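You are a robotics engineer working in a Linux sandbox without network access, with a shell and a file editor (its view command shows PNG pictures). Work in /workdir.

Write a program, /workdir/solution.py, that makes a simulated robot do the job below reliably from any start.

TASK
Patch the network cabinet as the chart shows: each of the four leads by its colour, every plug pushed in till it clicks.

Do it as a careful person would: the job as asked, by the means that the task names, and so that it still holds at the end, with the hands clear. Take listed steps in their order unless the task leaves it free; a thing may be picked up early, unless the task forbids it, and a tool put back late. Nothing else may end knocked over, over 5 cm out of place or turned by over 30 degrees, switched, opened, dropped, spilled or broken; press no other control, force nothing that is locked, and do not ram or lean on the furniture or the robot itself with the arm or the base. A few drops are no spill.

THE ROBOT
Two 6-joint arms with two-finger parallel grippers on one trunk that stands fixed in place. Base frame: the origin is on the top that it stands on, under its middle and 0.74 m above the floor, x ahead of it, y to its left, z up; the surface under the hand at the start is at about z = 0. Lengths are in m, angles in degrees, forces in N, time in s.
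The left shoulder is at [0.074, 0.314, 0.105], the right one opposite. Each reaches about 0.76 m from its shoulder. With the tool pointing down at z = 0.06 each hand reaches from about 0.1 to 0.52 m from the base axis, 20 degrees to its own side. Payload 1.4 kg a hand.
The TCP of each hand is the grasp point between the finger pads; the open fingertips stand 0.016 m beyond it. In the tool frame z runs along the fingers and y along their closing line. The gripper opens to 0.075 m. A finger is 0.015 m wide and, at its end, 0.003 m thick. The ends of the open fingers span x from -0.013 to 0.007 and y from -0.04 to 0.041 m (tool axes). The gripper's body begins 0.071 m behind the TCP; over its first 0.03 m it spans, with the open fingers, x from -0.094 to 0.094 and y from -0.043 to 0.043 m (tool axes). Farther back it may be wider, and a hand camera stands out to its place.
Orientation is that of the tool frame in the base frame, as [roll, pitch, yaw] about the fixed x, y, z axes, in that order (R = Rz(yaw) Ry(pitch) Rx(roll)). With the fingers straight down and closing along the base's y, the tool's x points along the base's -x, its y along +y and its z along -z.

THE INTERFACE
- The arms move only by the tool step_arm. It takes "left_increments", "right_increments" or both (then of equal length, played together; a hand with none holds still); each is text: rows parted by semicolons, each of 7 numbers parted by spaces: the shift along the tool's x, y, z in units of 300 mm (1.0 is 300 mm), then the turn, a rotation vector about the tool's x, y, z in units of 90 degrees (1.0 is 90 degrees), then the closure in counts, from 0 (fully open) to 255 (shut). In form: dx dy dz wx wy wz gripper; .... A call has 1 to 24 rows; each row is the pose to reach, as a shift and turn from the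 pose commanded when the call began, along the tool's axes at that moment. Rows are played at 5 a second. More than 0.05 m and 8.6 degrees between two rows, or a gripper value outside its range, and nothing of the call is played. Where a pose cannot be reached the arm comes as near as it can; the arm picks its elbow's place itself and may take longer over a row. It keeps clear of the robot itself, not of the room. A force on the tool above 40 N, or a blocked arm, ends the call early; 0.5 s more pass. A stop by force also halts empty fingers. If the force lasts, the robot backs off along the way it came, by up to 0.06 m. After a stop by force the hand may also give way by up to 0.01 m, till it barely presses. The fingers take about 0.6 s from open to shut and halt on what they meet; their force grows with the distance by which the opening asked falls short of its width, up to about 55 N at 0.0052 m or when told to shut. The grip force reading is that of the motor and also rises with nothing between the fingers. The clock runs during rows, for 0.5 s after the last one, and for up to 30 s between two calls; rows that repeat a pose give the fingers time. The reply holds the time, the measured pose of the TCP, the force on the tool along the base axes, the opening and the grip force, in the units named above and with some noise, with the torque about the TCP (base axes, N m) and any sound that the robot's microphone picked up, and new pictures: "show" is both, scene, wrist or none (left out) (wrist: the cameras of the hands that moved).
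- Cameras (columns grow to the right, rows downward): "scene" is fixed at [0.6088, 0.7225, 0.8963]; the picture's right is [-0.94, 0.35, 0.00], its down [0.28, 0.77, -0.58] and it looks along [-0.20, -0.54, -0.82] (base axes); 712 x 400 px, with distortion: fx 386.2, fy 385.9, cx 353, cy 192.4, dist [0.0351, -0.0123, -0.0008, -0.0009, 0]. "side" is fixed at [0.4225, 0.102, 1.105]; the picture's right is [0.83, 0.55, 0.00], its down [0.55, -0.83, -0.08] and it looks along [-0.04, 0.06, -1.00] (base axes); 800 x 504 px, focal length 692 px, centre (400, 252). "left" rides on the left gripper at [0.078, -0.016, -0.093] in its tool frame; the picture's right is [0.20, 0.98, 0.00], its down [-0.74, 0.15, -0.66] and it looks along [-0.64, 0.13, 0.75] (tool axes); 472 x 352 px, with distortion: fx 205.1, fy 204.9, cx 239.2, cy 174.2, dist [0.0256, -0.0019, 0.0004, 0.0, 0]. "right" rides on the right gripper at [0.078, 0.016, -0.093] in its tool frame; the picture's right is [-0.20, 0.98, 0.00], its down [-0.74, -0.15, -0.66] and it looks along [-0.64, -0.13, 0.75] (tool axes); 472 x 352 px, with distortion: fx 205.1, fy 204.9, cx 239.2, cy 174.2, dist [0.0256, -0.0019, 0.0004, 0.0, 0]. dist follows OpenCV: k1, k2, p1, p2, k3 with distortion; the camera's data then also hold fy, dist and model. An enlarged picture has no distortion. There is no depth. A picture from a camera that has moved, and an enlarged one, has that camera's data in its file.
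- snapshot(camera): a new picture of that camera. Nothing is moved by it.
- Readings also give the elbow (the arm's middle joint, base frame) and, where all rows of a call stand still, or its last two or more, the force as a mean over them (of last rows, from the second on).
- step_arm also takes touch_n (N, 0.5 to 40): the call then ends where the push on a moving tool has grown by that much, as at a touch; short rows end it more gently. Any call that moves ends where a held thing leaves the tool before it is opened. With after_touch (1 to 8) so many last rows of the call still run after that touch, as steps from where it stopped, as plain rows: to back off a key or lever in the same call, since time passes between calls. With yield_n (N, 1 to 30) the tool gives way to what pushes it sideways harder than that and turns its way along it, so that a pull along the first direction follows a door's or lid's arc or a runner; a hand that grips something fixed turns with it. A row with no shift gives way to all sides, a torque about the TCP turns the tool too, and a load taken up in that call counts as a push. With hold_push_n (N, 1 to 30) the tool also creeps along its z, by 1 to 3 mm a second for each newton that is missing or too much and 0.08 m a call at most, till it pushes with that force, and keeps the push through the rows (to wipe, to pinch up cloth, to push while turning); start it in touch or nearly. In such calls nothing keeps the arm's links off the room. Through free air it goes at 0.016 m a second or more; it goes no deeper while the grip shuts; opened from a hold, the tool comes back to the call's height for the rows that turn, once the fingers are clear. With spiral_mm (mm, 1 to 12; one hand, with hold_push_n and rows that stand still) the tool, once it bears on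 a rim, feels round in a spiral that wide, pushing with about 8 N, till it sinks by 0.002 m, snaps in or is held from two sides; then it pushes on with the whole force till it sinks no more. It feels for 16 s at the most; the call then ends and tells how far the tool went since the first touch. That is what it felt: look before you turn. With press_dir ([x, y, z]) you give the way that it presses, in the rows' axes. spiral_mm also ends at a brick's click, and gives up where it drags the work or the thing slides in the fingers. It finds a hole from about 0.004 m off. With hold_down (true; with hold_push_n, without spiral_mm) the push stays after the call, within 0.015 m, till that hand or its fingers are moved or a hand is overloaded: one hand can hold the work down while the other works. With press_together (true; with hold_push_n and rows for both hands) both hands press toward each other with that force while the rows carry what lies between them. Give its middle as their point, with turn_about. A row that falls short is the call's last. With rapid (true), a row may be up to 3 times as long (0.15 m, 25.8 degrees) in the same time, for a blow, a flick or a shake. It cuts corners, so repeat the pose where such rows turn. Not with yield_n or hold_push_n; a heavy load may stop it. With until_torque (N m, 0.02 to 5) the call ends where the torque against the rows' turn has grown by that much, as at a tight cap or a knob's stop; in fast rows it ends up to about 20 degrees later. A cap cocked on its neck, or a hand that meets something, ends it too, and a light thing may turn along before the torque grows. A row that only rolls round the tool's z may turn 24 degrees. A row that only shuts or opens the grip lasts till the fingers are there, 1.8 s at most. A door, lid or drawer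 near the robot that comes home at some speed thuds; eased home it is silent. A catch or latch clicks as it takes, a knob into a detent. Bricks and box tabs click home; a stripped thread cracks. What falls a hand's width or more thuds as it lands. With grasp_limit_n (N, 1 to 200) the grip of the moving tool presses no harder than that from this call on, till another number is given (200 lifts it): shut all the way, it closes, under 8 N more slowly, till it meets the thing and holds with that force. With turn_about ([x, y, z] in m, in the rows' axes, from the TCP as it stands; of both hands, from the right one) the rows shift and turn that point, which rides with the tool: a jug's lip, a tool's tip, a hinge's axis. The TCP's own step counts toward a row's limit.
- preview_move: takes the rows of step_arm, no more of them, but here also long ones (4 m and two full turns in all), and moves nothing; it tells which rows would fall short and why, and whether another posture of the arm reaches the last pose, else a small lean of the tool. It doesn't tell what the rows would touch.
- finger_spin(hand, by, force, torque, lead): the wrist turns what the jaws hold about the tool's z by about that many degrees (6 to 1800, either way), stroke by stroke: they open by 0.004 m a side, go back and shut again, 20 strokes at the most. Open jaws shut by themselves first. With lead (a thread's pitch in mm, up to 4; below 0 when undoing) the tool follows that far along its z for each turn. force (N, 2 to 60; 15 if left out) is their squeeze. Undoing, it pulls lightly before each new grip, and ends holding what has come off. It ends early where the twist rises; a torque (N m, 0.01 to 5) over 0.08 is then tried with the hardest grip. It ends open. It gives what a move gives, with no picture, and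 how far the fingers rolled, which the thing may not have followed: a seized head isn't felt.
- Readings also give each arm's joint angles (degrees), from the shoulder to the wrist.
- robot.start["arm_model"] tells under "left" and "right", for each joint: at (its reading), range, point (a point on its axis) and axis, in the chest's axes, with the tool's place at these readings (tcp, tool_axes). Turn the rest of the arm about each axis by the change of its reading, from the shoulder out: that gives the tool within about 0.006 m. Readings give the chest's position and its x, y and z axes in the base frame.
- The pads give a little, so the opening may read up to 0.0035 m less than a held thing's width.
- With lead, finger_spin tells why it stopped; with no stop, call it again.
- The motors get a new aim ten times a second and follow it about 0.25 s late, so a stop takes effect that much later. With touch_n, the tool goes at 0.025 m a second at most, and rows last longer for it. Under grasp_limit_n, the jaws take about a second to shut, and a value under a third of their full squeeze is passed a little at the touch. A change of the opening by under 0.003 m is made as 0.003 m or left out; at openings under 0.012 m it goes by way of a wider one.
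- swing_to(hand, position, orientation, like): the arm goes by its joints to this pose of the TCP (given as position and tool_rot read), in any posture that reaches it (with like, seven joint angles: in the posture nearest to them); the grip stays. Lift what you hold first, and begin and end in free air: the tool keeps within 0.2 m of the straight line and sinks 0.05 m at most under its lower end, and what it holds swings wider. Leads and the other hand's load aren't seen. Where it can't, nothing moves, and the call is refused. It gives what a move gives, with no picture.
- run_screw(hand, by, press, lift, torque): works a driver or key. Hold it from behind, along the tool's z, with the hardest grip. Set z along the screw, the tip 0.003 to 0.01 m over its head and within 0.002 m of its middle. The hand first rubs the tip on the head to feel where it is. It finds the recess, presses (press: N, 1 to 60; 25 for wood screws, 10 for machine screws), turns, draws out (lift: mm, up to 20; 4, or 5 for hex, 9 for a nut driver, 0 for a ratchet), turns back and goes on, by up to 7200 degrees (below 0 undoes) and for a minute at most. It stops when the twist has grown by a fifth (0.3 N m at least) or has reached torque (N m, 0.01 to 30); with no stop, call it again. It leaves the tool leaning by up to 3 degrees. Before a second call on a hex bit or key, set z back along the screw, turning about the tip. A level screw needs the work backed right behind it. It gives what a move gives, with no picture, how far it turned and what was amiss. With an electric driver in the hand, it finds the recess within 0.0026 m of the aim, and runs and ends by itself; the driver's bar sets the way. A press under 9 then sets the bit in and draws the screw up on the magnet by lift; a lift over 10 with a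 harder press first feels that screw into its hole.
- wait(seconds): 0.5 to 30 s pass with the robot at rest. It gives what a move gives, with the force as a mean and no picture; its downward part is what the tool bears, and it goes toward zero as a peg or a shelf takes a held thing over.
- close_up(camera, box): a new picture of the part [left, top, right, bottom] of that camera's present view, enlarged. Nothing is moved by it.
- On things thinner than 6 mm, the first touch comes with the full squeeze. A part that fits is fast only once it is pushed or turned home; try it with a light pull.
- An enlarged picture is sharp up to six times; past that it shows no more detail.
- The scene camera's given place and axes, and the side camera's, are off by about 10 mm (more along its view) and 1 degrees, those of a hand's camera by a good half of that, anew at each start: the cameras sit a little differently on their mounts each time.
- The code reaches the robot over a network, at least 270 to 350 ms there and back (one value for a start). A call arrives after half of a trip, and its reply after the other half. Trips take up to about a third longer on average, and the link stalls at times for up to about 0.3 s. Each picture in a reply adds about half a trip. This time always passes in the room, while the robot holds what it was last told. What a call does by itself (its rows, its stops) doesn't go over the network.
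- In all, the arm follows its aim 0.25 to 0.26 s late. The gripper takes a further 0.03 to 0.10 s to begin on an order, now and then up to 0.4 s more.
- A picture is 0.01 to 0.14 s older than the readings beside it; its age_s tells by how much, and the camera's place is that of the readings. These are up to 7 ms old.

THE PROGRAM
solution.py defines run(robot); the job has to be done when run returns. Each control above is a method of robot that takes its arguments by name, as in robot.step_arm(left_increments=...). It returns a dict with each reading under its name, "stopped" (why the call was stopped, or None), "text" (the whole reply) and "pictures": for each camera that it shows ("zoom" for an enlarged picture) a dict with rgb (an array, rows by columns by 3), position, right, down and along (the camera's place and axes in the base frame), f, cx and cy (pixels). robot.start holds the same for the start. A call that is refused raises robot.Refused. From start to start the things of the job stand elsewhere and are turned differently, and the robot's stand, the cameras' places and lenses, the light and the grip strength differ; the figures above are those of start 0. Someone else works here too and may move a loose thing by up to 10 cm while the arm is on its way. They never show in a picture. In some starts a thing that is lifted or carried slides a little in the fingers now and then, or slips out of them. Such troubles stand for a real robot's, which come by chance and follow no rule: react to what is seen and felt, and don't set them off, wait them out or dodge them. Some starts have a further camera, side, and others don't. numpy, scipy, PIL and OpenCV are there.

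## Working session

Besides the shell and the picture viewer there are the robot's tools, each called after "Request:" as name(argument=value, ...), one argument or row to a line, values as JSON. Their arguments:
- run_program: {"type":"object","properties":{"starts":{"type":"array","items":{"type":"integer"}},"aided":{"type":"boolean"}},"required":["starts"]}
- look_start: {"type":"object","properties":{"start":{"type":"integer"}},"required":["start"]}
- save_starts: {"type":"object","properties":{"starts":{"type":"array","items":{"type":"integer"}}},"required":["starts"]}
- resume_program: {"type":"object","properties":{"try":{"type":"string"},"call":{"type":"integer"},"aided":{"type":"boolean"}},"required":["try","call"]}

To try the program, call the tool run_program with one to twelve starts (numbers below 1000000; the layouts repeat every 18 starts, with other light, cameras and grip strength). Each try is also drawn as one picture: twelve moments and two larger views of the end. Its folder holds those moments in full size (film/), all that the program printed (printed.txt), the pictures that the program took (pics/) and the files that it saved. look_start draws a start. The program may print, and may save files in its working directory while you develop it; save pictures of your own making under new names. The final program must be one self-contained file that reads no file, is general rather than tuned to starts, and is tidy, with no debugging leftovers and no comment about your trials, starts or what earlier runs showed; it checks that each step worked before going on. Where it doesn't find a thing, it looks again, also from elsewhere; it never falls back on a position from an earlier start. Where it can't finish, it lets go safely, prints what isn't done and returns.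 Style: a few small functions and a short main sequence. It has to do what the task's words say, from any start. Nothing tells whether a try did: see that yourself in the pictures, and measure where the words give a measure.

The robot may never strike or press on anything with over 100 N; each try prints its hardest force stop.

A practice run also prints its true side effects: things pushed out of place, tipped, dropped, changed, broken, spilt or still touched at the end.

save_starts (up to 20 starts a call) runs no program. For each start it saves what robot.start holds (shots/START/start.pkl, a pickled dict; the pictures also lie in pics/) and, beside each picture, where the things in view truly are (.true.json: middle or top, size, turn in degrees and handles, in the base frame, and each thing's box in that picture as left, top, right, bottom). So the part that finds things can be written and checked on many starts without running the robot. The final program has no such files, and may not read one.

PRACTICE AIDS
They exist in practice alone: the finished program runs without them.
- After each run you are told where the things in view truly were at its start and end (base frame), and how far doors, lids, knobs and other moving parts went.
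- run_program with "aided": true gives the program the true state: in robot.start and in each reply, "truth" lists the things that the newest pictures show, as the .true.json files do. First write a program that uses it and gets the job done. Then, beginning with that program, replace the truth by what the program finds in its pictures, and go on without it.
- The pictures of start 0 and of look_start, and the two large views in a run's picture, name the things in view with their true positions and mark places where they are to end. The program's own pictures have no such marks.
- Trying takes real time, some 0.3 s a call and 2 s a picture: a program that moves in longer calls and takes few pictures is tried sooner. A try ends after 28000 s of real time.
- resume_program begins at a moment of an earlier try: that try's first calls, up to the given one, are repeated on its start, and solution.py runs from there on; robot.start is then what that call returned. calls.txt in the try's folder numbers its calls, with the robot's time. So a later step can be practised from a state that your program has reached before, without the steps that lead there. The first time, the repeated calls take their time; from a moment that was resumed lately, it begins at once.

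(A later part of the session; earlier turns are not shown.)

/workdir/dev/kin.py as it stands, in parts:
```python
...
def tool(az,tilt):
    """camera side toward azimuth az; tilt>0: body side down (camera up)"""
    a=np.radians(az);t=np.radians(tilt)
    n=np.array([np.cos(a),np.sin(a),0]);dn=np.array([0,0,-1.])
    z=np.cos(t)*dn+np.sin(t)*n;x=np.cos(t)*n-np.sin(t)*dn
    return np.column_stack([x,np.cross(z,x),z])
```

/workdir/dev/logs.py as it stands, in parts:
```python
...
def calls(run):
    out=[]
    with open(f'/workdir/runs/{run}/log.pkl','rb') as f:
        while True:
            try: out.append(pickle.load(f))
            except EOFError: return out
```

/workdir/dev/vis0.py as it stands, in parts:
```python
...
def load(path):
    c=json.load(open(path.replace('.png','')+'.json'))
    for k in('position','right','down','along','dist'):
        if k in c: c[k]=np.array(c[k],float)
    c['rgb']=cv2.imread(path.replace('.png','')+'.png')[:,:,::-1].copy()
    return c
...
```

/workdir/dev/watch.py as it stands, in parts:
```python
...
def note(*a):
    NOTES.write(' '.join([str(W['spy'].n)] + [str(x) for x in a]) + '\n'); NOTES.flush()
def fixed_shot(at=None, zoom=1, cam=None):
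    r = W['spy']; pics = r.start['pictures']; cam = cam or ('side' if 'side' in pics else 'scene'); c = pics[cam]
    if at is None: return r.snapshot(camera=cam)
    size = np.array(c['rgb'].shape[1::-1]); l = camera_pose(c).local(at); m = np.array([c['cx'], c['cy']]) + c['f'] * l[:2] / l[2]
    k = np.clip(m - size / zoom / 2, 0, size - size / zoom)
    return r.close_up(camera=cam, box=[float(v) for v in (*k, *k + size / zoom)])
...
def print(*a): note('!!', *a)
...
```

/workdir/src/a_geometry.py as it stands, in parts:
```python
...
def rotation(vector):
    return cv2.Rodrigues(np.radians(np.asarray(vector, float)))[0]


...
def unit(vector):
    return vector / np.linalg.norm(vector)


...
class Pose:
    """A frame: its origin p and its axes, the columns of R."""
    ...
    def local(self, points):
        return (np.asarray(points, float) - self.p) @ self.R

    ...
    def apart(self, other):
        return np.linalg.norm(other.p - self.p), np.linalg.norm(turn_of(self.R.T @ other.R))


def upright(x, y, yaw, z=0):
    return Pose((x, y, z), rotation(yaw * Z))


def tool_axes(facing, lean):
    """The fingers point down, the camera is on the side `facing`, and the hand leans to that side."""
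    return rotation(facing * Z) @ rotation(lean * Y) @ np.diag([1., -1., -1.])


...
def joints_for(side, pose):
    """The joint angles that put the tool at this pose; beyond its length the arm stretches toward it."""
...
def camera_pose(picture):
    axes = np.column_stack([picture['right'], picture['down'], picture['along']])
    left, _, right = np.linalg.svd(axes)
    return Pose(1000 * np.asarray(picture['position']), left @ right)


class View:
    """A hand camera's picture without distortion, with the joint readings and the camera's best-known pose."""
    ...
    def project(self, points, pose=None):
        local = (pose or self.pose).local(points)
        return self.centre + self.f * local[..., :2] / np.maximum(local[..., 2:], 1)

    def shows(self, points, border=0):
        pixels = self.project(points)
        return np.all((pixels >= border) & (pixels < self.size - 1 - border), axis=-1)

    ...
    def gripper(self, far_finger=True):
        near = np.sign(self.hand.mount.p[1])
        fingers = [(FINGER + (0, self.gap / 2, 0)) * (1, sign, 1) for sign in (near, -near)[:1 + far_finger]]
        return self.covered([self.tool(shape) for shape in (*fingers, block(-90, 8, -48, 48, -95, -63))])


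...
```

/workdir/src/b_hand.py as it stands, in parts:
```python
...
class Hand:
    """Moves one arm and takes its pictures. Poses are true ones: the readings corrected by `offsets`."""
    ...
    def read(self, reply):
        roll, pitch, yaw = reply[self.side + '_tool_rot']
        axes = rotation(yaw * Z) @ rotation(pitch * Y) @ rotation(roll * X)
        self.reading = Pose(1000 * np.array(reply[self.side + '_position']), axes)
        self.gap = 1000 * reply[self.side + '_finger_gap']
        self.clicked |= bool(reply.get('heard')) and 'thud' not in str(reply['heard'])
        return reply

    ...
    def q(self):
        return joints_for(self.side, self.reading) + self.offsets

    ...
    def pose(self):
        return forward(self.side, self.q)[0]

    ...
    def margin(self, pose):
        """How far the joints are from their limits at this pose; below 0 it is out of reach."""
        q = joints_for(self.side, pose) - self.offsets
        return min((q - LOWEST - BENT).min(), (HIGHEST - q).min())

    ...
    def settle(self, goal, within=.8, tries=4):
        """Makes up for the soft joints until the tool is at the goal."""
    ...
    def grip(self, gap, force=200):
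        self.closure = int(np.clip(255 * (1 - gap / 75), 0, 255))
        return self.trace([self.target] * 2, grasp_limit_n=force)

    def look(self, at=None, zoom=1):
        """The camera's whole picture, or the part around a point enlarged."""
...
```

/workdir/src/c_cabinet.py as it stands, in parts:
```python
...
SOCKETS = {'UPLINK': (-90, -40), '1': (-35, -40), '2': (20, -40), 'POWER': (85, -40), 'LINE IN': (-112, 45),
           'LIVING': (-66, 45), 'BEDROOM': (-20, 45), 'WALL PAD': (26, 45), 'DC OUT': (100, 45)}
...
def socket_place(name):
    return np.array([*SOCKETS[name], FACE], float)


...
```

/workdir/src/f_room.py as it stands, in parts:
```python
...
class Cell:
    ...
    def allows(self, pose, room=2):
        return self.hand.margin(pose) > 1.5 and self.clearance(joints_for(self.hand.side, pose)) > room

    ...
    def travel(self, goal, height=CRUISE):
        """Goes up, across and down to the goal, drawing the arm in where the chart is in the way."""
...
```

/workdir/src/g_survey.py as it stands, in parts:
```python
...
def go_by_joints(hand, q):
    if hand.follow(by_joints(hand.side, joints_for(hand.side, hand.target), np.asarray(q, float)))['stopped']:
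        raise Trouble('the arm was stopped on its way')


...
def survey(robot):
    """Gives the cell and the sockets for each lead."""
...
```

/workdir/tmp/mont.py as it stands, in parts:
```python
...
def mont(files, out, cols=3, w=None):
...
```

```bash
cd /workdir && cat dev/mk.sh dev/hook.py dev/watch.py dev/restore.py dev/x1.py dev/off.py dev/logs.py dev/truth.py; cat tmp/lg.py tmp/tx.py tmp/pv.py tmp/t9.py; ls runs | tail -20; nproc
```

```text
#!/bin/bash
cd /workdir; cat src/[a-y]_*.py "$@" > solution.py
# ---- development hooks
import pickle, time
np.set_printoptions(suppress=True, precision=1, linewidth=250)
LOG = []
class Spy:
    def __init__(s, robot):
        s.r = robot; s.start = robot.start; s.Refused = robot.Refused; s.n = 0; s.last = robot.start; s.f = open('log.pkl', 'wb')
        pickle.dump(('start', {}, robot.start), s.f)
    def __getattr__(s, name):
        def call(**kw):
            o = getattr(s.r, name)(**kw); s.n += 1; s.last = o
            pickle.dump((name, kw, o), s.f); s.f.flush()
            return o
        return call
import traceback
def guarded(main):
    def run(robot):
        try: main(Spy(robot))
        except Exception: print(''.join(traceback.format_exc().splitlines(True)[-5:])[-500:])
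    return run
# ---- logs the truth beside the program's beliefs (aided runs); never feeds it back
NOTES = open('notes.txt', 'w'); W = {}
def note(*a):
    NOTES.write(' '.join([str(W['spy'].n)] + [str(x) for x in a]) + '\n'); NOTES.flush()
def fixed_shot(at=None, zoom=1, cam=None):
    r = W['spy']; pics = r.start['pictures']; cam = cam or ('side' if 'side' in pics else 'scene'); c = pics[cam]
    if at is None: return r.snapshot(camera=cam)
    size = np.array(c['rgb'].shape[1::-1]); l = camera_pose(c).local(at); m = np.array([c['cx'], c['cy']]) + c['f'] * l[:2] / l[2]
    k = np.clip(m - size / zoom / 2, 0, size - size / zoom)
    return r.close_up(camera=cam, box=[float(v) for v in (*k, *k + size / zoom)])
def true_near(point, colour):
    """the true plug nearest to a point, in the cabinet's frame"""
    cell = W['cell']; ts = [t for t in W.get('truth') or [] if t['name'] == colour + ' plug']
    if not ts: return None
    t = min(ts, key=lambda t: np.linalg.norm(W['T'].local(np.array(t['centre']) * 1e3) - cell.cabinet.local(point)))
    return W['T'].local(np.array(t['centre']) * 1e3).round().astype(int), t['tilt'], int(wrap(t['yaw'] - 90 - heading(-W['T'].R[:, 1])))
def watch(name, after, owner=None):
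    space = owner.__dict__ if owner else globals(); f = space[name]
    def g(*a, **k):
        out = f(*a, **k); after(out, *a, **k); return out
    setattr(owner, name, g) if owner else space.__setitem__(name, g)
def _survey(out, robot):
    W['cell'] = out[0]; t = [t for t in robot.start.get('truth') or [] if t['name'] == 'network cabinet']
    W['T'] = upright(t[0]['centre'][0] * 1e3, t[0]['centre'][1] * 1e3, t[0]['yaw']) if t else None
    h = out[0].hand; c = out[0]; pickle.dump((h.offsets, h.mount.p, h.mount.R, c.cabinet.p, c.cabinet.R), open('cal.pkl', 'wb'))
    pickle.dump((h.side, c.chart.p, c.chart.R, out[1]), open('cell.pkl', 'wb'))
    note('survey', h.side, 'PLAN WRONG' * (out[1] != {'yellow': ('LINE IN', 'UPLINK'), 'green': ('BEDROOM', '1'), 'red': ('WALL PAD', '2'), 'black': ('DC OUT', 'POWER')}))
watch('survey', _survey)
def _look(out, hand, *a, **k): W['truth'] = W['spy'].last.get('truth')
watch('look', _look, Hand)
def said(p): c = W['cell']; return '%s az %d' % (c.cabinet.local(p.p).round().astype(int), wrap(heading(p.R[:, 0]) - c.front))
watch('approach', lambda o, cell, colour, plug: note(' grasp', said(o[0]), 'cost %d' % o[1], '| true', true_near(o[0].p, colour)))
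watch('lay_down', lambda o, cell, colour, *a: note(' laid', cell.cabinet.local(cell.last_seen[colour]).round()))
def _measure(o, held):
    h = held.hand; W['held'] = held; t = true_near(h.pose(held.pose.p), held.colour)
    lean = np.degrees(np.arcsin(-unit(h.pose.R[:, 0] * (1, 1, 0)) @ h.pose.R[:, 2]))
    note('  held', held.pose.p, '%.0f' % held.angle, 'R' * held.rolled, *(('| %.0f%+d' % (lean, t[1]), 'err', (W['cell'].cabinet.local(h.pose(held.pose(1.5 * X))) - t[0]).round()) if t else ()))
watch('measure', _measure, Held)
def _locate(o, cell, name): W['socket'] = o
watch('locate_socket', _locate)
def _press(o, hand, force, *a, **k):
    r = W['spy'].last; c = W['cell']
    note('  press', c.cabinet.R.T @ (hand.pose(W['held'].tip) - W['socket']), 'went', c.cabinet.R.T @ np.array(r.get('the %s tool went since the first touch' % hand.side, (0, 0, 0))) * 1e3, r.get('heard') or '', (r['stopped'] or '').split(': ')[-1][:14])
watch('press', _press)
_connect = connect
def connect(cell, colour, name):
    note(colour, name); _connect(cell, colour, name); note('=>', 'IN' if name in cell.plugged else 'failed', 't=%d' % W['spy'].last.get('time', 0))
    if name in cell.plugged and SOCKETS[name][1] < 0: W['shot'] = True
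_find = find_plugs
def find_plugs(cell, *a):
    o = _find(cell, *a); fixed_shot(cell.cabinet.p, 1.4); return o
def print(*a): note('!!', *a)
_run = run
def run(robot):
    W['spy'] = Spy(robot)
    try: _run(W['spy'])
    except Exception: note('CRASH', ''.join(traceback.format_exc().splitlines(True)[-7:])[-700:])
def restore(robot, run, upto, plugged=None):
    """the cell as it was at a call of an earlier run"""
    import types
    with open(f'/workdir/runs/{run}/log.pkl', 'rb') as f: L = [pickle.load(f) for _ in range(upto + 1)]
    side, cp2, cR2, plan = pickle.load(open(f'/workdir/runs/{run}/cell.pkl', 'rb'))
    h = Hand(types.SimpleNamespace(start=L[0][2]), side); h.robot = robot
    for n, k, o in L[1:]:
        if side + '_position' in o: h.read(o)
        if side + '_increments' in k and n == 'step_arm':
            r = np.array(k[side + '_increments'].split(';')[-1].split(), float); h.closure = int(r[6])
            h.aim = h.reading if o['stopped'] or 'hold_push_n' in k or 'out of reach' in o['text'] else h.aim @ Pose(r[:3] * 300, rotation(r[3:6] * 90))
    h.offsets, mp, mR, cp, cR = pickle.load(open(f'/workdir/runs/{run}/cal.pkl', 'rb')); h.mount = Pose(mp, mR); h.calibration = h.offsets
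    cell = Cell(h, Pose(cp, cR)); cell.chart = Pose(cp2, cR2); cell.plugged = dict(plugged or {})
    robot.start = L[0][2]; _survey((cell, plan), robot)
    return cell, plan
def _run(robot):
    cell, plan = restore(robot, '020_start13', 42); h = cell.hand
    def g(*a):
        o = h.grip(*a); note(a, round(h.gap, 1), o['left_grip_force'])
    g(0, 50); g(0, 4); g(0, 4); g(14, 200); g(0, 4); g(0, 20); g(0, 3)
    def prev(poses):
        steps = [h.aim.inverse() @ forward('left', joints_for('left', p) - h.offsets)[0] for p in poses]
        t = time.time()
        try: o = robot.preview_move(left_increments=';'.join(' '.join('%.5f' % v for v in (*s.p / 300, *turn_of(s.R) / 90)) + ' 255' for s in steps))
        except robot.Refused as e: return note('refused', e)
        note('%.1fs' % (time.time() - t), {k: v for k, v in o.items() if k != 'pictures' and k != 'truth'})
    red = lambda x, y, f: pinching(np.array([x, y, 6.]), tool_axes(f, 0))
    prev([red(85, 91, 120)]); prev([red(47, 55, 120)]); prev([red(47, 55, 120) + 100 * Z, red(47, 55, 120), red(85, 91, 120)])
    prev([red(122, -117, 140)]); prev([red(-60, -60, 100)]); prev([red(300, 300, 180 + a) for a in (0, 60, 110, 140)])
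"""offline helpers"""
import sys,glob,pickle,importlib,types,numpy as np,cv2
sys.path[:0]=['/workdir/dev','/workdir/tmp']
from logs import calls
from mont import mont
exec(''.join(open(f).read() for f in sorted(glob.glob('/workdir/src/[a-y]_*.py'))))
np.set_printoptions(suppress=True,precision=1,linewidth=220)
def replay(run):
    """hands and the list of (call index, side, view)"""
    L=calls(run);r=types.SimpleNamespace(start=L[0][2]);H={s:Hand(r,s) for s in('left','right')};V=[]
    for i,(n,k,o) in enumerate(L):
        if 'left_position' in o:
            for h in H.values(): h.read(o)
        for name,p in o.get('pictures',{}).items():
            side=k.get('camera') if name=='zoom' else name
            if side in H: v=View(H[side],p);v.index=i;v.truth=o.get('truth');V.append(v)
    return L,H,V
def true_pose(L,name):
    t=[t for t in L[0][2]['truth'] if t['name']==name][0]
    return upright(t['centre'][0]*1e3,t['centre'][1]*1e3,t['yaw'])
def runs(n): return sorted([r.split('/')[-1] for r in glob.glob(f'/workdir/runs/{n}_*')],key=lambda r:int(r.split('start')[1]))
def calibrated(run):
    """replays a run and calibrates as the program did"""
    L,H,V=replay(run);T=true_pose(L,'network cabinet')
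    side=min(SHOULDER,key=lambda s:abs(T.local(SHOULDER[s])[0]));h=H[side];V=[v for v in V if v.hand is h]
    import os
    f=f'/workdir/runs/{run}/cal.pkl'
    if os.path.exists(f): h.offsets,mp,mR,cp,cR=pickle.load(open(f,'rb'));h.mount=Pose(mp,mR);cab=Pose(cp,cR)
    else:
        stop=min([v.index for v in V if 5<v.gap<70]+[1e9]);vs=[v for v in V if v.index<stop]
        for z in [v for v in vs if v.f>250]:
            c=guess_cabinet(z)[1];s=match_sockets(z,c,30)
            if len(s)>=7: break
        cab=calibrate(h,c,[(z,s)])[0];S=[(z,s)]
        for v in vs: v.place()
        S+=[(v,match_sockets(v,cab,20)) for v in vs if v.f<250 and v.index>z.index];S=[s for s in S if s[1]]
        cab,e=calibrate(h,cab,S,fingertips([v for v in vs if v.f<250]))
        pickle.dump((h.offsets,h.mount.p,h.mount.R,cab.p,cab.R),open(f,'wb'))
    for v in V: v.play=np.zeros(6);v.place()
    return L,h,V,cab,T
def draw(v,parts,plug,k=2):
    im=cv2.resize(v.rgb,None,fx=k,fy=k,interpolation=cv2.INTER_CUBIC)[...,::-1].copy()
    for p in parts: cv2.polylines(im,[cv2.convexHull(((v.project(plug(p))+.5)*k*8).astype(np.int32))],True,(255,0,255),1,cv2.LINE_AA,3)
    return im
def droop_(held): return heading(held.R[[2,0],0])
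import pickle
def calls(run):
    out=[]
    with open(f'/workdir/runs/{run}/log.pkl','rb') as f:
        while True:
            try: out.append(pickle.load(f))
            except EOFError: return out
import json,glob,numpy as np
def things(s):
    T={}
    for f in glob.glob(f'/workdir/shots/{s}/pics/*.true.json'):
        for t in json.load(open(f))['things']: T[(t['name'],tuple(t['centre']))]=t
    return list(T.values())
MAIN={s:'left' if s in(0,2,3,8,13) else 'right' for s in range(18)}
exec(open('/workdir/dev/off.py').read())
run,a,b=sys.argv[1],int(sys.argv[2]),int(sys.argv[3]);L,h,V,cab,T=calibrated(run);side=h.side;h.read(L[0][2]);aim=h.reading
for i,(n,k,o) in list(enumerate(L))[:b]:
    if side+'_position' in o: h.read(o)
    if side+'_increments' in k:
        r=np.array(k[side+'_increments'].split(';')[-1].split(),float);aim=aim@Pose(r[:3]*300,rotation(r[3:6]*90));h.aim=aim;tg=h.target
        if o['stopped']: aim=h.reading
        if i>=a: print(i,{a:b for a,b in k.items() if 'incr' not in a and a!='press_dir'},'cmd',cab.local(tg(PINCH)),'is',cab.local(h.pose(PINCH)),'lean %.0f'%np.degrees(np.arcsin((cab.R.T@h.pose.R[:,2])[1])),'F',np.array(o[side+'_contact_force'])@T.R,'%.1f'%h.gap,o.get('heard') or '',(o.get('stopped') or '')[38:70])
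exec(open('/workdir/dev/off.py').read())
run=sys.argv[1];L,h,V,cab,T=calibrated(run);side=h.side;h.read(L[0][2]);aim=h.reading;want=[int(a) for a in sys.argv[2:]]
for i,(n,k,o) in enumerate(L):
    if side+'_position' in o: h.read(o)
    if side+'_increments' in k:
        r=np.array(k[side+'_increments'].split(';')[-1].split(),float);aim=aim@Pose(r[:3]*300,rotation(r[3:6]*90));h.aim=aim
        if i in want:
            print(i,'cmd',aim.p,joints_for(side,aim),'is',h.reading.p,joints_for(side,h.reading),'F',o[side+'_contact_force'])
            print('   ',[l[:260] for l in o['text'].split('\n') if not l.startswith(('left_','right_','chest','time','left j','right j'))])
        if o['stopped'] or 'hold_push_n' in k: aim=h.reading
"""pv.py run cols width call... : the pictures of these calls (nearest earlier call with a picture)"""
import sys;sys.path[:0]=['/workdir/dev','/workdir/tmp']
from logs import calls;from mont import mont;import cv2,numpy as np
ims=[];cache={}
run=sys.argv[1]
for a in sys.argv[4:]:
    if a.startswith('0') and '_' in a: run=a;continue
    L=cache.setdefault(run,None) or calls(run);cache[run]=L
    fixed=a.endswith('f');i=int(a.rstrip('f'))
    while not(isinstance(L[i][2],dict) and L[i][2].get('pictures') and (L[i][1].get('camera') in('side','scene'))==fixed): i-=1
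    im=np.ascontiguousarray(list(L[i][2]['pictures'].values())[0]['rgb'][...,::-1]);cv2.putText(im,str(i),(3,18),0,.7,(255,0,255),2);ims.append(im)
mont(ims,'/workdir/tmp/m.png',int(sys.argv[2]),int(sys.argv[3]))
exec(open('/workdir/dev/off.py').read())
import time
DEBUG=1
def held_views(run):
    L,h,V,cab,T=calibrated(run);M=cab@T.inverse();out=[]
    for v in V:
        if 500<v.f<1300 and 9<v.gap<16 and v.truth:
            ts=[(np.linalg.norm(M(np.array(t['centre'])*1e3)-v.tool(PINCH)),t) for t in v.truth if t['name'].endswith(' plug')]
            if not ts: continue
            d,t=min(ts,key=lambda e:e[0])
            px=v.project(v.tool((0,0,20)))
            if d>25 or np.linalg.norm(px-v.size/2)>90: continue
            lean=np.degrees(np.arcsin(-unit(v.tool.R[:,0]*(1,1,0))@v.tool.R[:,2]))
            out.append((v,t['name'].split()[0],lean+t['tilt'],t['tilt'],v.tool.local(M(np.array(t['centre'])*1e3))))
    return out
if __name__=='__main__':
  ims=[]
  for run in sys.argv[1:]:
    for v,col,true,tilt,c in held_views(run):
        if v.f>700: continue
        parts=plug_parts(col,col!='black' and (11<v.gap<13.2));t=time.time()
        d=fit_held(v,col,parts)
        if d is None: print(run,v.index,col,'%.0f'%true,None);continue
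        print(run,v.index,col,'%.0f (tilt %d)'%(true,tilt),'%.1f'%droop_(d),(d(1.5*X)-c)[::2],'%.1fs'%(time.time()-t));im=draw(v,parts,v.tool@d)
        if true<60: ims.append(im[40:600,330:660])
  mont(ims[:16],'tmp/m.png',8,200)
011_start9
012_start1
012_start13
012_start2
013_start13
014_start1
014_start13
014_start2
014_start5
015_start2
015_start5
016_start2
017_start2
018_start2
019_start2
020_start1
020_start13
020_start2
020_start5
021_start13
2
```

```bash
cd /workdir && git add -A src dev >/dev/null 2>&1; git commit -qm "state before fixes" ; ls runs/020_start2 | head -20; cat runs/020_start2/notes.txt | head -70; ls shots/2/pics
```

```text
cal.pkl
calls.txt
cell.pkl
film
film.png
log.pkl
notes.txt
pics
printed.txt
solution.py
27 survey left 
27 green BEDROOM
35  grasp [-278  -95    4] az -11 cost 0 | true (array([-277,  -97,    6]), 90, -11)
42   held [ 7.9  0.6 12.6] 88  | -0+90 err [-3. -0.  1.]
48   held [-1.1  1.1 25.4] 32  | 14+16 err [-0.  3. -3.]
51   held [-0.8  0.9 24.8] 32  | 32+2 err [ 1.  2. -2.]
58   press [ -0.8   3.9 -16.9] went [-0.   1.3 -6.7] snap it sank and be
60 => IN t=97
60 green 1
67  grasp [-179   52    9] az -33 cost 0 | true (array([-168,   41,   12]), 76, -46)
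70 !! green plug for 1: the hand is held up by something
72 => failed t=114
72 green 1
82  grasp [-171   47   12] az -33 cost 5 | true (array([-168,   41,   12]), 76, -46)
85 !! green plug for 1: the hand is held up by something
87 => failed t=137
87 green 1
97  grasp [-179   53    9] az -33 cost 0 | true (array([-168,   41,   12]), 76, -46)
100 !! green plug for 1: the hand is held up by something
102 => failed t=158
102 red WALL PAD
110  grasp [ 239 -116    3] az 1 cost 0 | true (array([ 240, -116,    6]), 90, 1)
119   held [ 5.6  0.3 11.3] 89  | -0+90 err [-1. -3. -0.]
123   held [-2.8  0.7 22. ] 35  | 14+22 err [-0. -0. -2.]
126   held [-3.3  0.8 23.1] 34  | 35+2 err [-2.  2. -1.]
132   press [  0.8   2.  -16.3] went [ 0.1  0.  -4.6] snap it sank and be
134 => IN t=212
134 red 2
144  grasp [166 -73  14] az 14 cost 15 | true (array([168, -69,  11]), 79, -140)
149 !! red plug for 2: the fingers have missed the plug
151 => failed t=238
151 red 2
163  grasp [166 -73  14] az 14 cost 19 | true (array([168, -69,  11]), 79, -140)
170 !! red plug for 2: the fingers have missed the plug
172 => failed t=266
172 red 2
179  grasp [164 -71  11] az 11 cost 5 | true (array([165, -70,  11]), 82, -156)
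187 !! red plug for 2: the fingers have missed the plug
189 => failed t=289
189 yellow LINE IN
197  grasp [-220   80    5] az -10 cost 20 | true (array([-205,   67,    6]), 90, -10)
209  laid [-210.    0.    8.]
217  grasp [-221   -6    7] az -28 cost 0 | true (array([-216,   -9,    8]), 80, -28)
225   held [4.7 0.3 8.4] 80  | -0+80 err [-4.  1.  1.]
229   held [-0.8  0.9 17.4] 47  | 14+33 err [-0.  1. -1.]
233   held [-6.   1.3 21.7] 27  | 15+11 err [-1.  2. -3.]
236   held [-5.   0.9 19.9] 26  | 27+1 err [-1.  2.  0.]
246   press [  0.    1.4 -15.5] went [-0.1  0.6 -5.9] snap it sank and be
248 => IN t=385
248 yellow UPLINK
255  grasp [-292   73    7] az -61 cost 9 | true (array([-283,   64,    7]), 90, -70)
263   held [ 4.9  0.7 13.5] 88 R | 0+90 err [-11.  10.   1.]
271   held [-6.5  1.4 27.2] 29 R | 14+13 err [-0.  3. -5.]
274   held [-7.3  1.  32. ] 67 R | 29+1 err [-10.  -6.  -7.]
284   press [ -1.8 -14.2  24.5] went [ 2.  -3.9  4.6]  
286   held [-6.2  1.  26.4] 29 R | 69+41 err [-11. -12.  -3.]
296   press [ 2.1  2.4 -2.7] went [ 2.2  0.6 -0.5]  
298   held [-7.2  1.  32.2] 69 R | 30+2 err [-11.  -7.  -6.]
300 !! yellow plug for UPLINK: the hand is held up by something
305  laid [-210.  -30.   26.]
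305 => failed t=504
305 yellow UPLINK
312  grasp [-183  -18    5] az 26 cost 0 | true (array([-174,  -21,    7]), 89, -64)
320   held [ 7.4  0.5 11.2] 88 R | 1+90 err [-5.  1. -1.]
326   held [-1.5  1.7 27.6] 33 R | 14+17 err [ 0.  4. -5.]
329   held [-1.1  1.3 26.3] 41 R | 33+2 err [-8. -6. -2.]
336   press [-3.2 -0.3 -1.2] went [-2.   2.1  0.1]  
338   held [-0.7  1.2 26. ] 33 R | 42+10 err [-10.  -7.  -0.]
346   press [ 1.1  2.8 -2.7] went [ 2.2  0.5 -0.3]  
348   held [-1.   1.4 26.5] 33 R | 34+2 err [-8. -6. -3.]
000_left.json
000_left.png
000_left.true.json
000_right.json
000_right.png
000_right.true.json
000_scene.json
000_scene.png
000_scene.true.json
000_side.json
000_side.png
000_side.true.jsonbash: git: command not found
```

```bash
cd /workdir && cat tmp/mont.py; python3 tmp/pv.py 020_start2 2 700 60f 400f 2>&1 | tail -3; python3 - <<'E'
import sys;sys.path[:0]=['/workdir/dev']
from logs import calls
L=calls('020_start2');print(len(L));print([i for i,l in enumerate(L) if l[1].get('camera') in('side','scene')])
E
```

```text
import sys, cv2, numpy as np
def mont(files, out, cols=3, w=None):
    ims=[cv2.imread(f) if isinstance(f,str) else f for f in files]
    if w: ims=[cv2.resize(i,(w,int(i.shape[0]*w/i.shape[1])),interpolation=cv2.INTER_AREA if i.shape[1]>w else cv2.INTER_CUBIC) for i in ims]
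    H=max(i.shape[0] for i in ims);W=max(i.shape[1] for i in ims)
    rows=(len(ims)+cols-1)//cols
    S=np.zeros((rows*H,cols*W,3),np.uint8)
    for k,i in enumerate(ims):
        i=i.copy()
        if isinstance(files[k],str): cv2.putText(i,files[k].split('/')[-1][:-4],(3,14),0,0.5,(255,0,255),1)
        S[k//cols*H:k//cols*H+i.shape[0],k%cols*W:k%cols*W+i.shape[1]]=i
    cv2.imwrite(out,S)
if __name__=='__main__':
    mont(sys.argv[4:],sys.argv[1],int(sys.argv[2]),int(sys.argv[3]) or None)
426
[32, 64, 76, 94, 107, 138, 157, 176, 194, 214, 252, 309, 364, 394]
```

View /workdir/tmp/m.png

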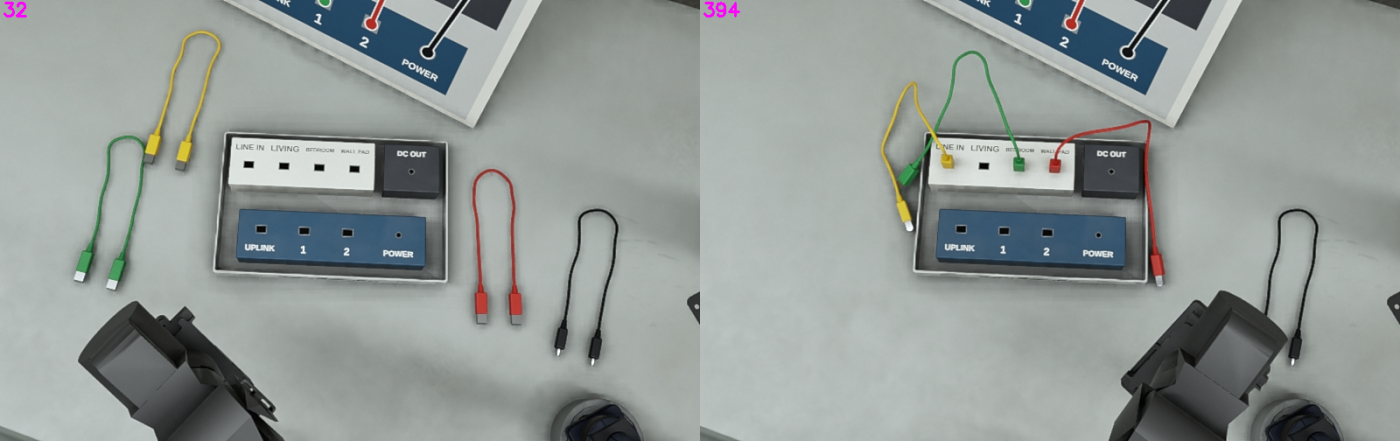

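```bash
cd /workdir && mkdir -p bak && cp -r src bak/src_020 && cut -c1-420 runs/021_start13/notes.txt | tail -7; cat > dev/x2.py <<'E'
def _run(robot):
    h = Hand(robot, 'left'); cam = camera_pose(robot.start['pictures']['scene']); at = np.array([400., 250, 260])
    ray = unit(at - cam.p); z = unit(np.cross(Z, ray)); z *= np.sign(z[0])
    h.grip(22); go_by_joints(h, (h.q[0], -20, 105, 85, 90, 0)); out = []
    for axes in (np.column_stack([np.cross(ray, z), ray, z]), np.column_stack([-np.cross(ray, z), -ray, z]), np.column_stack([ray, np.cross(z, ray), z]), np.column_stack([-ray, -np.cross(z, ray), z])):
        p = Pose(at, axes); note(h.margin(p))
        if h.margin(p) > -3:
            go_by_joints(h, joints_for('left', p)); h.settle(p)
            out.append((fixed_shot(h.pose((-20, 0, -40)), 6, 'scene')['pictures']['zoom'], h.pose.p, h.pose.R, h.gap))
    pickle.dump(out, open('shots.pkl', 'wb'))
E
dev/mk.sh dev/hook.py dev/watch.py dev/x2.py
```

```text
7 (0, 3) 14.3 5.6
8 0.5s {'stopped': None, 'text': "left hand would fall short: row 1 (row 1: the arm would meet the robot's body; short by 0.163 m and 8.0 degrees; another posture of the arm reaches the last pose)", 'left hand would fall short': "row 1 (row 1: the arm would meet the robot's body; short by 0.163 m and 8.0 degrees; another posture of the arm reaches the last pose)"}
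9 0.5s {'stopped': None, 'text': "left hand would fall short: row 1 (row 1: the arm would meet the robot's body; short by 0.216 m and 9.0 degrees; no clear posture reaches the last pose from here)", 'left hand would fall short': "row 1 (row 1: the arm would meet the robot's body; short by 0.216 m and 9.0 degrees; no clear posture reaches the last pose from here)"}
10 0.7s {'stopped': None, 'text': "left hand would fall short: row 2 (row 2: the arm would meet the robot's body; short by 0.034 m and 0.0 degrees; another posture of the arm reaches the last pose)", 'left hand would fall short': "row 2 (row 2: the arm would meet the robot's body; short by 0.034 m and 0.0 degrees; another posture of the arm reaches the last pose)"}
11 0.4s {'stopped': None, 'text': 'every row is in reach', 'every row is in reach': ''}
12 0.6s {'stopped': None, 'text': "left hand would fall short: row 1 (row 1: the arm would meet the robot's body; short by 0.351 m and 2.0 degrees; no clear posture reaches the last pose from here; it does with the tool turned by [-3.0, 15.0, 0.0] degrees about the base axes)", 'left hand would fall short': "row 1 (row 1: the arm would meet the robot's body; short by 0.351 m and 2.0 degrees; no clear posture reaches 
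13 0.5s {'stopped': None, 'text': 'left hand would fall short: row 3, 4 (row 3: joint 6 at its end (1 is at the shoulder); short by 0.002 m and 121.0 degrees; no clear posture reaches the last pose from here; it does with the tool turned by [-19.0, -23.0, 0.0] degrees about the base axes)', 'left hand would fall short': 'row 3, 4 (row 3: joint 6 at its end (1 is at the shoulder); short by 0.002 m and 121.0 degrees; n
```

Request:
run_program(
  starts=[1],
  aided=true,
)

```text
start 1: the program ran to its end; ended at 14 s after 8 calls; force stops 0; side effects: none; picture: runs/022_start1/film.png
truly, at the start (base frame, m): yellow lead middle [0.273, -0.112, 0.003]; yellow plug middle [0.164, -0.132, 0.006], turned -68.0 degrees; yellow plug middle [0.18, -0.173, 0.006], turned -68.0 degrees; green lead middle [0.22, 0.038, 0.003]; green plug middle [0.116, 0.001, 0.006], turned -59.0 degrees; green plug middle [0.139, -0.037, 0.006], turned -59.0 degrees; red lead middle [0.327, -0.628, 0.003]; red plug middle [0.219, -0.605, 0.006], turned -91.0 degrees; red plug middle [0.219, -0.649, 0.006], turned -91.0 degrees; black lead middle [0.162, -0.645, 0.003]; black plug middle [0.077, -0.579, 0.006], turned -83.0 degrees; black plug middle [0.082, -0.623, 0.006], turned -83.0 degrees; patch chart middle [0.499, -0.332, 0.133], turned -98.0 degrees; network cabinet middle [0.241, -0.385, 0.021], turned -99.0 degrees
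truly, at the end (base frame, m): yellow lead middle [0.273, -0.112, 0.003]; yellow plug middle [0.164, -0.132, 0.006], turned -68.0 degrees; yellow plug middle [0.18, -0.173, 0.006], turned -68.0 degrees; green lead middle [0.22, 0.038, 0.003]; green plug middle [0.116, 0.001, 0.006], turned -59.0 degrees; green plug middle [0.139, -0.037, 0.006], turned -59.0 degrees; red lead middle [0.327, -0.628, 0.003]; red plug middle [0.219, -0.605, 0.006], turned -91.0 degrees; red plug middle [0.219, -0.649, 0.006], turned -91.0 degrees; black lead middle [0.162, -0.645, 0.003]; black plug middle [0.077, -0.579, 0.006], turned -83.0 degrees; black plug middle [0.082, -0.623, 0.006], turned -83.0 degrees; patch chart middle [0.499, -0.332, 0.133], turned -98.0 degrees; network cabinet middle [0.241, -0.385, 0.021], turned -99.0 degrees
```

```bash
cd /workdir && cat runs/022_start1/notes.txt; cat > tmp/t20.py <<'E'
exec(open('/workdir/dev/off.py').read())
S=pickle.load(open('/workdir/runs/022_start1/shots.pkl','rb'));ims=[]
for pic,p,R,gap in S:
    cam=camera_pose(pic);tool=Pose(p,R);im=np.ascontiguousarray(pic['rgb'][...,::-1]);im=(255*(im/255.)**.6).astype(np.uint8)
    def pr(x): l=cam.local(tool(x));return tuple(int(a) for a in np.array([pic['cx'],pic['cy']])+pic['f']*l[:2]/l[2])
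    ax=0 if abs(R[:,0]@cam.R[:,2])<.5 else 1
    for z in range(-100,21,20):
        for a in range(-100,101,20):
            q=np.zeros(3);q[ax]=a;q[2]=z;cv2.circle(im,pr(q),2 if (a,z)!=(0,0) else 4,(0,0,255),-1)
    print(ax,gap,pic['f'],cam.local(p)[2]/pic['f'],np.subtract(pr((20,0,0) if ax==0 else (0,20,0)),pr((0,0,0))),np.subtract(pr((0,0,20)),pr((0,0,0))));ims.append(im)
mont(ims,'/workdir/tmp/m.png',2)
E
python3 tmp/t20.py
```

```text
2 26.617291593734592
5 -10.614945589728194
5 29.720467713320204
8 -23.385054410271806
1 21.6 3306.6 0.2684398852747757 [0 0] [40 67]
1 21.6 3306.6 0.26814560076549215 [ 83 -33] [39 68]
```

```bash
cd /workdir && sed -i 's/abs(R\[:,0\]@cam.R\[:,2\])<.5/abs(R[:,0]@unit(p-cam.p))<.5/' tmp/t20.py && python3 tmp/t20.py
```

```text
0 21.6 3306.6 0.2684398852747757 [-81  33] [40 67]
1 21.6 3306.6 0.26814560076549215 [ 83 -33] [39 68]
```

View /workdir/tmp/m.png

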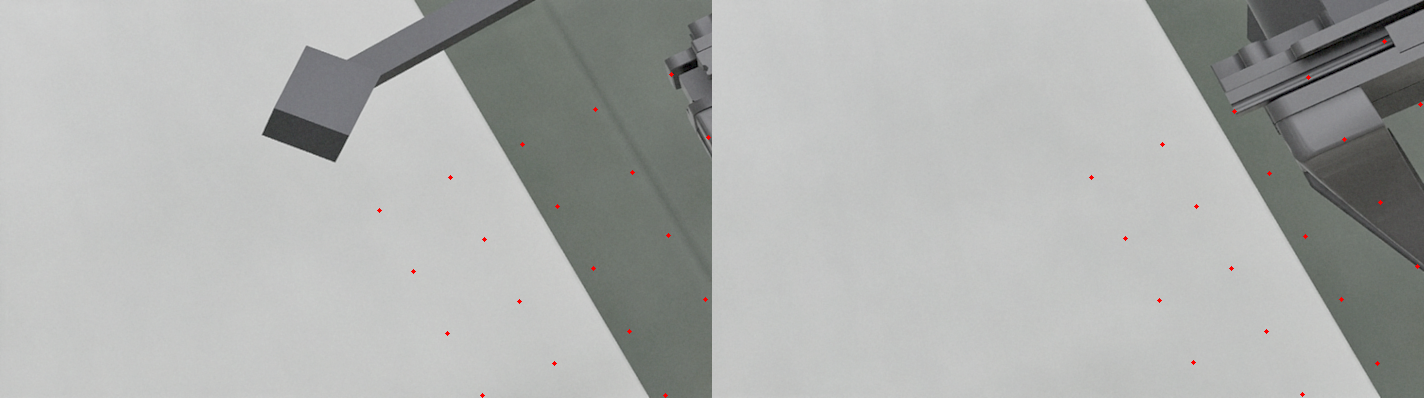

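```bash
cd /workdir && python3 - <<'E'
exec(open('/workdir/dev/off.py').read())
for s in (1,2,5):
    st=pickle.load(open(f'shots/{s}/start.pkl','rb'));c=camera_pose(st['pictures']['scene']);print(s,c.p,c.p+c.R[:,2]*(300-c.p[2])/c.R[2,2])
E
python3 - <<'E'
s=open('/workdir/dev/x2.py').read()
s=s.replace("at = np.array([400., 250, 260])","at = np.array([330., 60, 300])")
open('/workdir/dev/x2.py','w').write(s)
E
```

```text
1 [ 397.  -430.5 1112. ] [ 202.9 -353.4  300. ]
2 [938.4 216.2 879.9] [534.5 226.1 300. ]
5 [-249.1   71.9  693.8] [111.9  36.8 300. ]
```

```bash
cd /workdir && dev/mk.sh dev/hook.py dev/watch.py dev/x2.py && sed -i 's/022_start1/023_start1/' tmp/t20.py
```

```text
(no output)
```

Request:
run_program(
  starts=[1],
  aided=true,
)

```text
start 1: the program ran to its end; ended at 21 s after 14 calls; force stops 0; side effects: none; picture: runs/023_start1/film.png
truly, at the start (base frame, m): yellow lead middle [0.273, -0.112, 0.003]; yellow plug middle [0.164, -0.132, 0.006], turned -68.0 degrees; yellow plug middle [0.18, -0.173, 0.006], turned -68.0 degrees; green lead middle [0.22, 0.038, 0.003]; green plug middle [0.116, 0.001, 0.006], turned -59.0 degrees; green plug middle [0.139, -0.037, 0.006], turned -59.0 degrees; red lead middle [0.327, -0.628, 0.003]; red plug middle [0.219, -0.605, 0.006], turned -91.0 degrees; red plug middle [0.219, -0.649, 0.006], turned -91.0 degrees; black lead middle [0.162, -0.645, 0.003]; black plug middle [0.077, -0.579, 0.006], turned -83.0 degrees; black plug middle [0.082, -0.623, 0.006], turned -83.0 degrees; patch chart middle [0.499, -0.332, 0.133], turned -98.0 degrees; network cabinet middle [0.241, -0.385, 0.021], turned -99.0 degrees
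truly, at the end (base frame, m): yellow lead middle [0.273, -0.112, 0.003]; yellow plug middle [0.164, -0.132, 0.006], turned -68.0 degrees; yellow plug middle [0.18, -0.173, 0.006], turned -68.0 degrees; green lead middle [0.22, 0.038, 0.003]; green plug middle [0.116, 0.001, 0.006], turned -59.0 degrees; green plug middle [0.139, -0.037, 0.006], turned -59.0 degrees; red lead middle [0.327, -0.628, 0.003]; red plug middle [0.219, -0.605, 0.006], turned -91.0 degrees; red plug middle [0.219, -0.649, 0.006], turned -91.0 degrees; black lead middle [0.162, -0.645, 0.003]; black plug middle [0.077, -0.579, 0.006], turned -83.0 degrees; black plug middle [0.082, -0.623, 0.006], turned -83.0 degrees; patch chart middle [0.499, -0.332, 0.133], turned -98.0 degrees; network cabinet middle [0.241, -0.385, 0.021], turned -99.0 degrees
```

```bash
cd /workdir && cat runs/023_start1/notes.txt; python3 tmp/t20.py
```

```text
2 14.188403806232714
8 -3.369550700841671
8 11.02046784007986
14 -30.63044929915833
0 21.6 3306.6 0.25611239458707524 [-74  43] [47 66]
1 21.6 3302.4 0.2565681069289548 [ 75 -43] [47 66]
```

View /workdir/tmp/m.png

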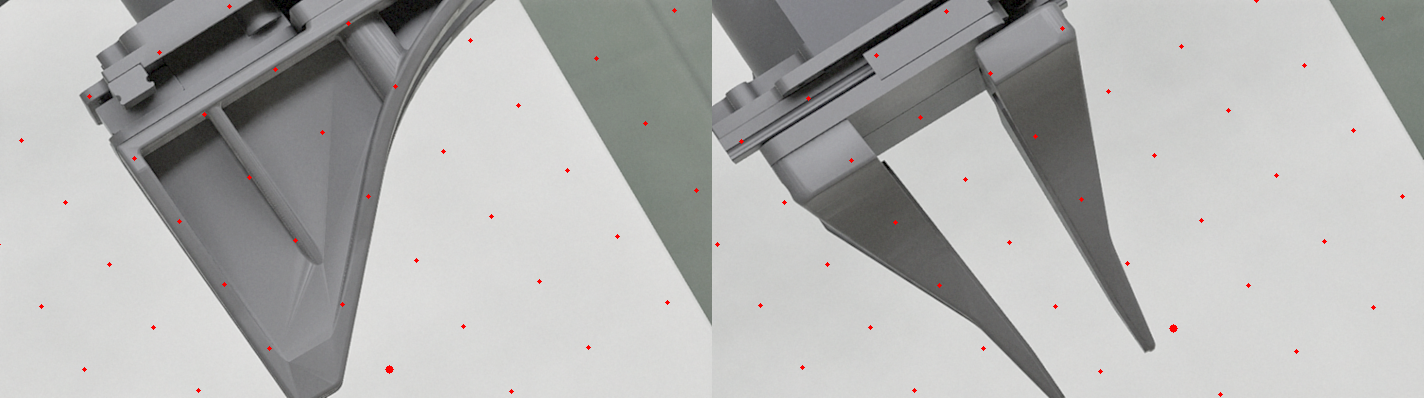

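```bash
cd /workdir && cat > dev/x3.py <<'E'
def _run(robot):
    cell, plan = survey(robot); h = cell.hand; rng = np.random.default_rng(1); n = 0; h.closure = 255
    places = cell.cabinet([socket_place(s) for s in SOCKETS])
    while n < 60:
        place = cell.cabinet((rng.uniform(-260, 260), rng.uniform(-150, 90), rng.uniform(100, 170))); facing = cell.front + rng.uniform(-115, 115)
        pose = Pose(place, rotation(rng.uniform(-15, 15) * upright(0, 0, facing).R[:, 0]) @ tool_axes(facing, rng.uniform(-25, 45)))
        if not cell.allows(pose, 25) or np.hypot(*place[:2]) < 150: continue
        v = h.views[-1]; v2 = View.__new__(View); v2.__dict__.update(v.__dict__); v2.tool = pose; v2.pose = pose @ h.mount; v2.gap = 0
        px = v2.project(places).astype(int); ok = v2.shows(places, 8)
        ok &= ~v2.gripper()[np.clip(px[:, 1], 0, 351), np.clip(px[:, 0], 0, 471)]
        rays = v2.pose.p - places; ok &= (rays[:, 2] / np.linalg.norm(rays, axis=1) > .55)
        if ok.sum() < 6: continue
        try: cell.travel(pose, 120)
        except Trouble as t: note(t); h.aim = h.reading; continue
        if h.pose.apart(h.target)[0] > 9: h.aim = h.reading
        h.look(); n += 1
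E
dev/mk.sh dev/hook.py dev/watch.py dev/x3.py
```

```text
(no output)
```

Request:
run_program(
  starts=[2,5,13],
  aided=true,
)

```text
start 2: the program ran to its end; ended at 263 s after 150 calls; force stops 0; side effects: none; picture: runs/024_start2/film.png
truly, at the start (base frame, m): yellow lead middle [0.659, 0.252, 0.003]; yellow plug middle [0.589, 0.337, 0.006], turned -129.0 degrees; yellow plug middle [0.561, 0.303, 0.006], turned -129.0 degrees; green lead middle [0.554, 0.399, 0.003]; green plug middle [0.48, 0.479, 0.006], turned -130.0 degrees; green plug middle [0.452, 0.445, 0.006], turned -130.0 degrees; red lead middle [0.291, -0.029, 0.003]; red plug middle [0.206, 0.041, 0.006], turned -118.0 degrees; red plug middle [0.185, 0.002, 0.006], turned -118.0 degrees; black lead middle [0.188, -0.117, 0.003]; black plug middle [0.123, -0.03, 0.006], turned -132.0 degrees; black plug middle [0.094, -0.063, 0.006], turned -132.0 degrees; network cabinet middle [0.403, 0.156, 0.021], turned -119.0 degrees; patch chart middle [0.648, -0.027, 0.133], turned -145.0 degrees
truly, at the end (base frame, m): yellow lead middle [0.659, 0.252, 0.003]; yellow plug middle [0.589, 0.337, 0.006], turned -129.0 degrees; yellow plug middle [0.561, 0.303, 0.006], turned -129.0 degrees; green lead middle [0.554, 0.399, 0.003]; green plug middle [0.48, 0.479, 0.006], turned -130.0 degrees; green plug middle [0.452, 0.445, 0.006], turned -130.0 degrees; red lead middle [0.291, -0.029, 0.003]; red plug middle [0.206, 0.041, 0.006], turned -118.0 degrees; red plug middle [0.185, 0.002, 0.006], turned -118.0 degrees; black lead middle [0.188, -0.117, 0.003]; black plug middle [0.123, -0.03, 0.006], turned -132.0 degrees; black plug middle [0.094, -0.063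, 0.006], turned -132.0 degrees; network cabinet middle [0.403, 0.156, 0.021], turned -119.0 degrees; patch chart middle [0.648, -0.027, 0.133], turned -145.0 degrees

start 5: the program ran to its end; ended at 284 s after 166 calls; force stops 0; side effects: none; picture: runs/024_start5/film.png
truly, at the start (base frame, m): yellow lead middle [0.208, -0.05, 0.003]; yellow plug middle [0.165, -0.152, 0.006], turned -34.0 degrees; green lead middle [0.163, 0.137, 0.003]; green plug middle [0.126, 0.033, 0.006], turned -8.0 degrees; green plug middle [0.17, 0.026, 0.006], turned -8.0 degrees; red lead middle [0.68, -0.257, 0.003]; red plug middle [0.589, -0.312, 0.006], turned -54.0 degrees; red plug middle [0.615, -0.348, 0.006], turned -54.0 degrees; black lead middle [0.532, -0.394, 0.003]; black plug middle [0.425, -0.424, 0.006], turned -45.0 degrees; black plug middle [0.456, -0.455, 0.006], turned -45.0 degrees; network cabinet middle [0.44, -0.16, 0.021], turned -61.0 degrees; patch chart middle [0.684, -0.021, 0.133], turned -46.0 degrees
truly, at the end (base frame, m): yellow lead middle [0.208, -0.05, 0.003]; yellow plug middle [0.165, -0.152, 0.006], turned -34.0 degrees; green lead middle [0.163, 0.137, 0.003]; green plug middle [0.126, 0.033, 0.006], turned -8.0 degrees; green plug middle [0.17, 0.026, 0.006], turned -8.0 degrees; red lead middle [0.68, -0.257, 0.003]; red plug middle [0.589, -0.312, 0.006], turned -54.0 degrees; red plug middle [0.615, -0.348, 0.006], turned -54.0 degrees; black lead middle [0.532, -0.394, 0.003]; black plug middle [0.425, -0.424, 0.006], turned -45.0 degrees; black plug middle [0.456, -0.455, 0.006], turned -45.0 degrees; network cabinet middle [0.44, -0.16, 0.021], turned -61.0 degrees; patch chart middle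 [0.684, -0.021, 0.133], turned -46.0 degrees

start 13: the program ran to its end; ended at 286 s after 150 calls; force stops 0; side effects: none; picture: runs/024_start13/film.png
truly, at the start (base frame, m): yellow lead middle [0.411, 0.289, 0.005]; yellow plug middle [0.32, 0.359, 0.006], turned -116.0 degrees; yellow plug middle [0.307, 0.312, 0.006], turned -121.0 degrees; green lead middle [0.404, 0.336, 0.003]; green plug middle [0.403, 0.444, 0.006], turned -164.0 degrees; green plug middle [0.36, 0.438, 0.006], turned -170.0 degrees; red lead middle [0.123, -0.012, 0.003]; red plug middle [0.085, 0.091, 0.006], turned -148.0 degrees; red plug middle [0.048, 0.068, 0.006], turned -148.0 degrees; black lead middle [0.194, -0.198, 0.003]; black plug middle [0.122, -0.117, 0.006], turned -127.0 degrees; black plug middle [0.096, -0.152, 0.006], turned -127.0 degrees; network cabinet middle [0.308, 0.108, 0.021], turned -135.0 degrees; patch chart middle [0.577, 0.011, 0.133], turned -136.0 degrees
truly, at the end (base frame, m): yellow lead middle [0.411, 0.289, 0.005]; yellow plug middle [0.32, 0.359, 0.006], turned -116.0 degrees; yellow plug middle [0.307, 0.312, 0.006], turned -121.0 degrees; green lead middle [0.404, 0.336, 0.003]; green plug middle [0.403, 0.444, 0.006], turned -164.0 degrees; green plug middle [0.36, 0.438, 0.006], turned -170.0 degrees; red lead middle [0.123, -0.012, 0.003]; red plug middle [0.085, 0.091, 0.006], turned -148.0 degrees; red plug middle [0.048, 0.068, 0.006], turned -148.0 degrees; black lead middle [0.194, -0.198, 0.003]; black plug middle [0.122, -0.117, 0.006], turned -127.0 degrees; black plug middle [0.096, -0.152, 0.006], turned -127.0 degrees; network cabinet middle [0.308, 0.108, 0.021], turned -135.0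 degrees; patch chart middle [0.577, 0.011, 0.133], turned -136.0 degrees
```

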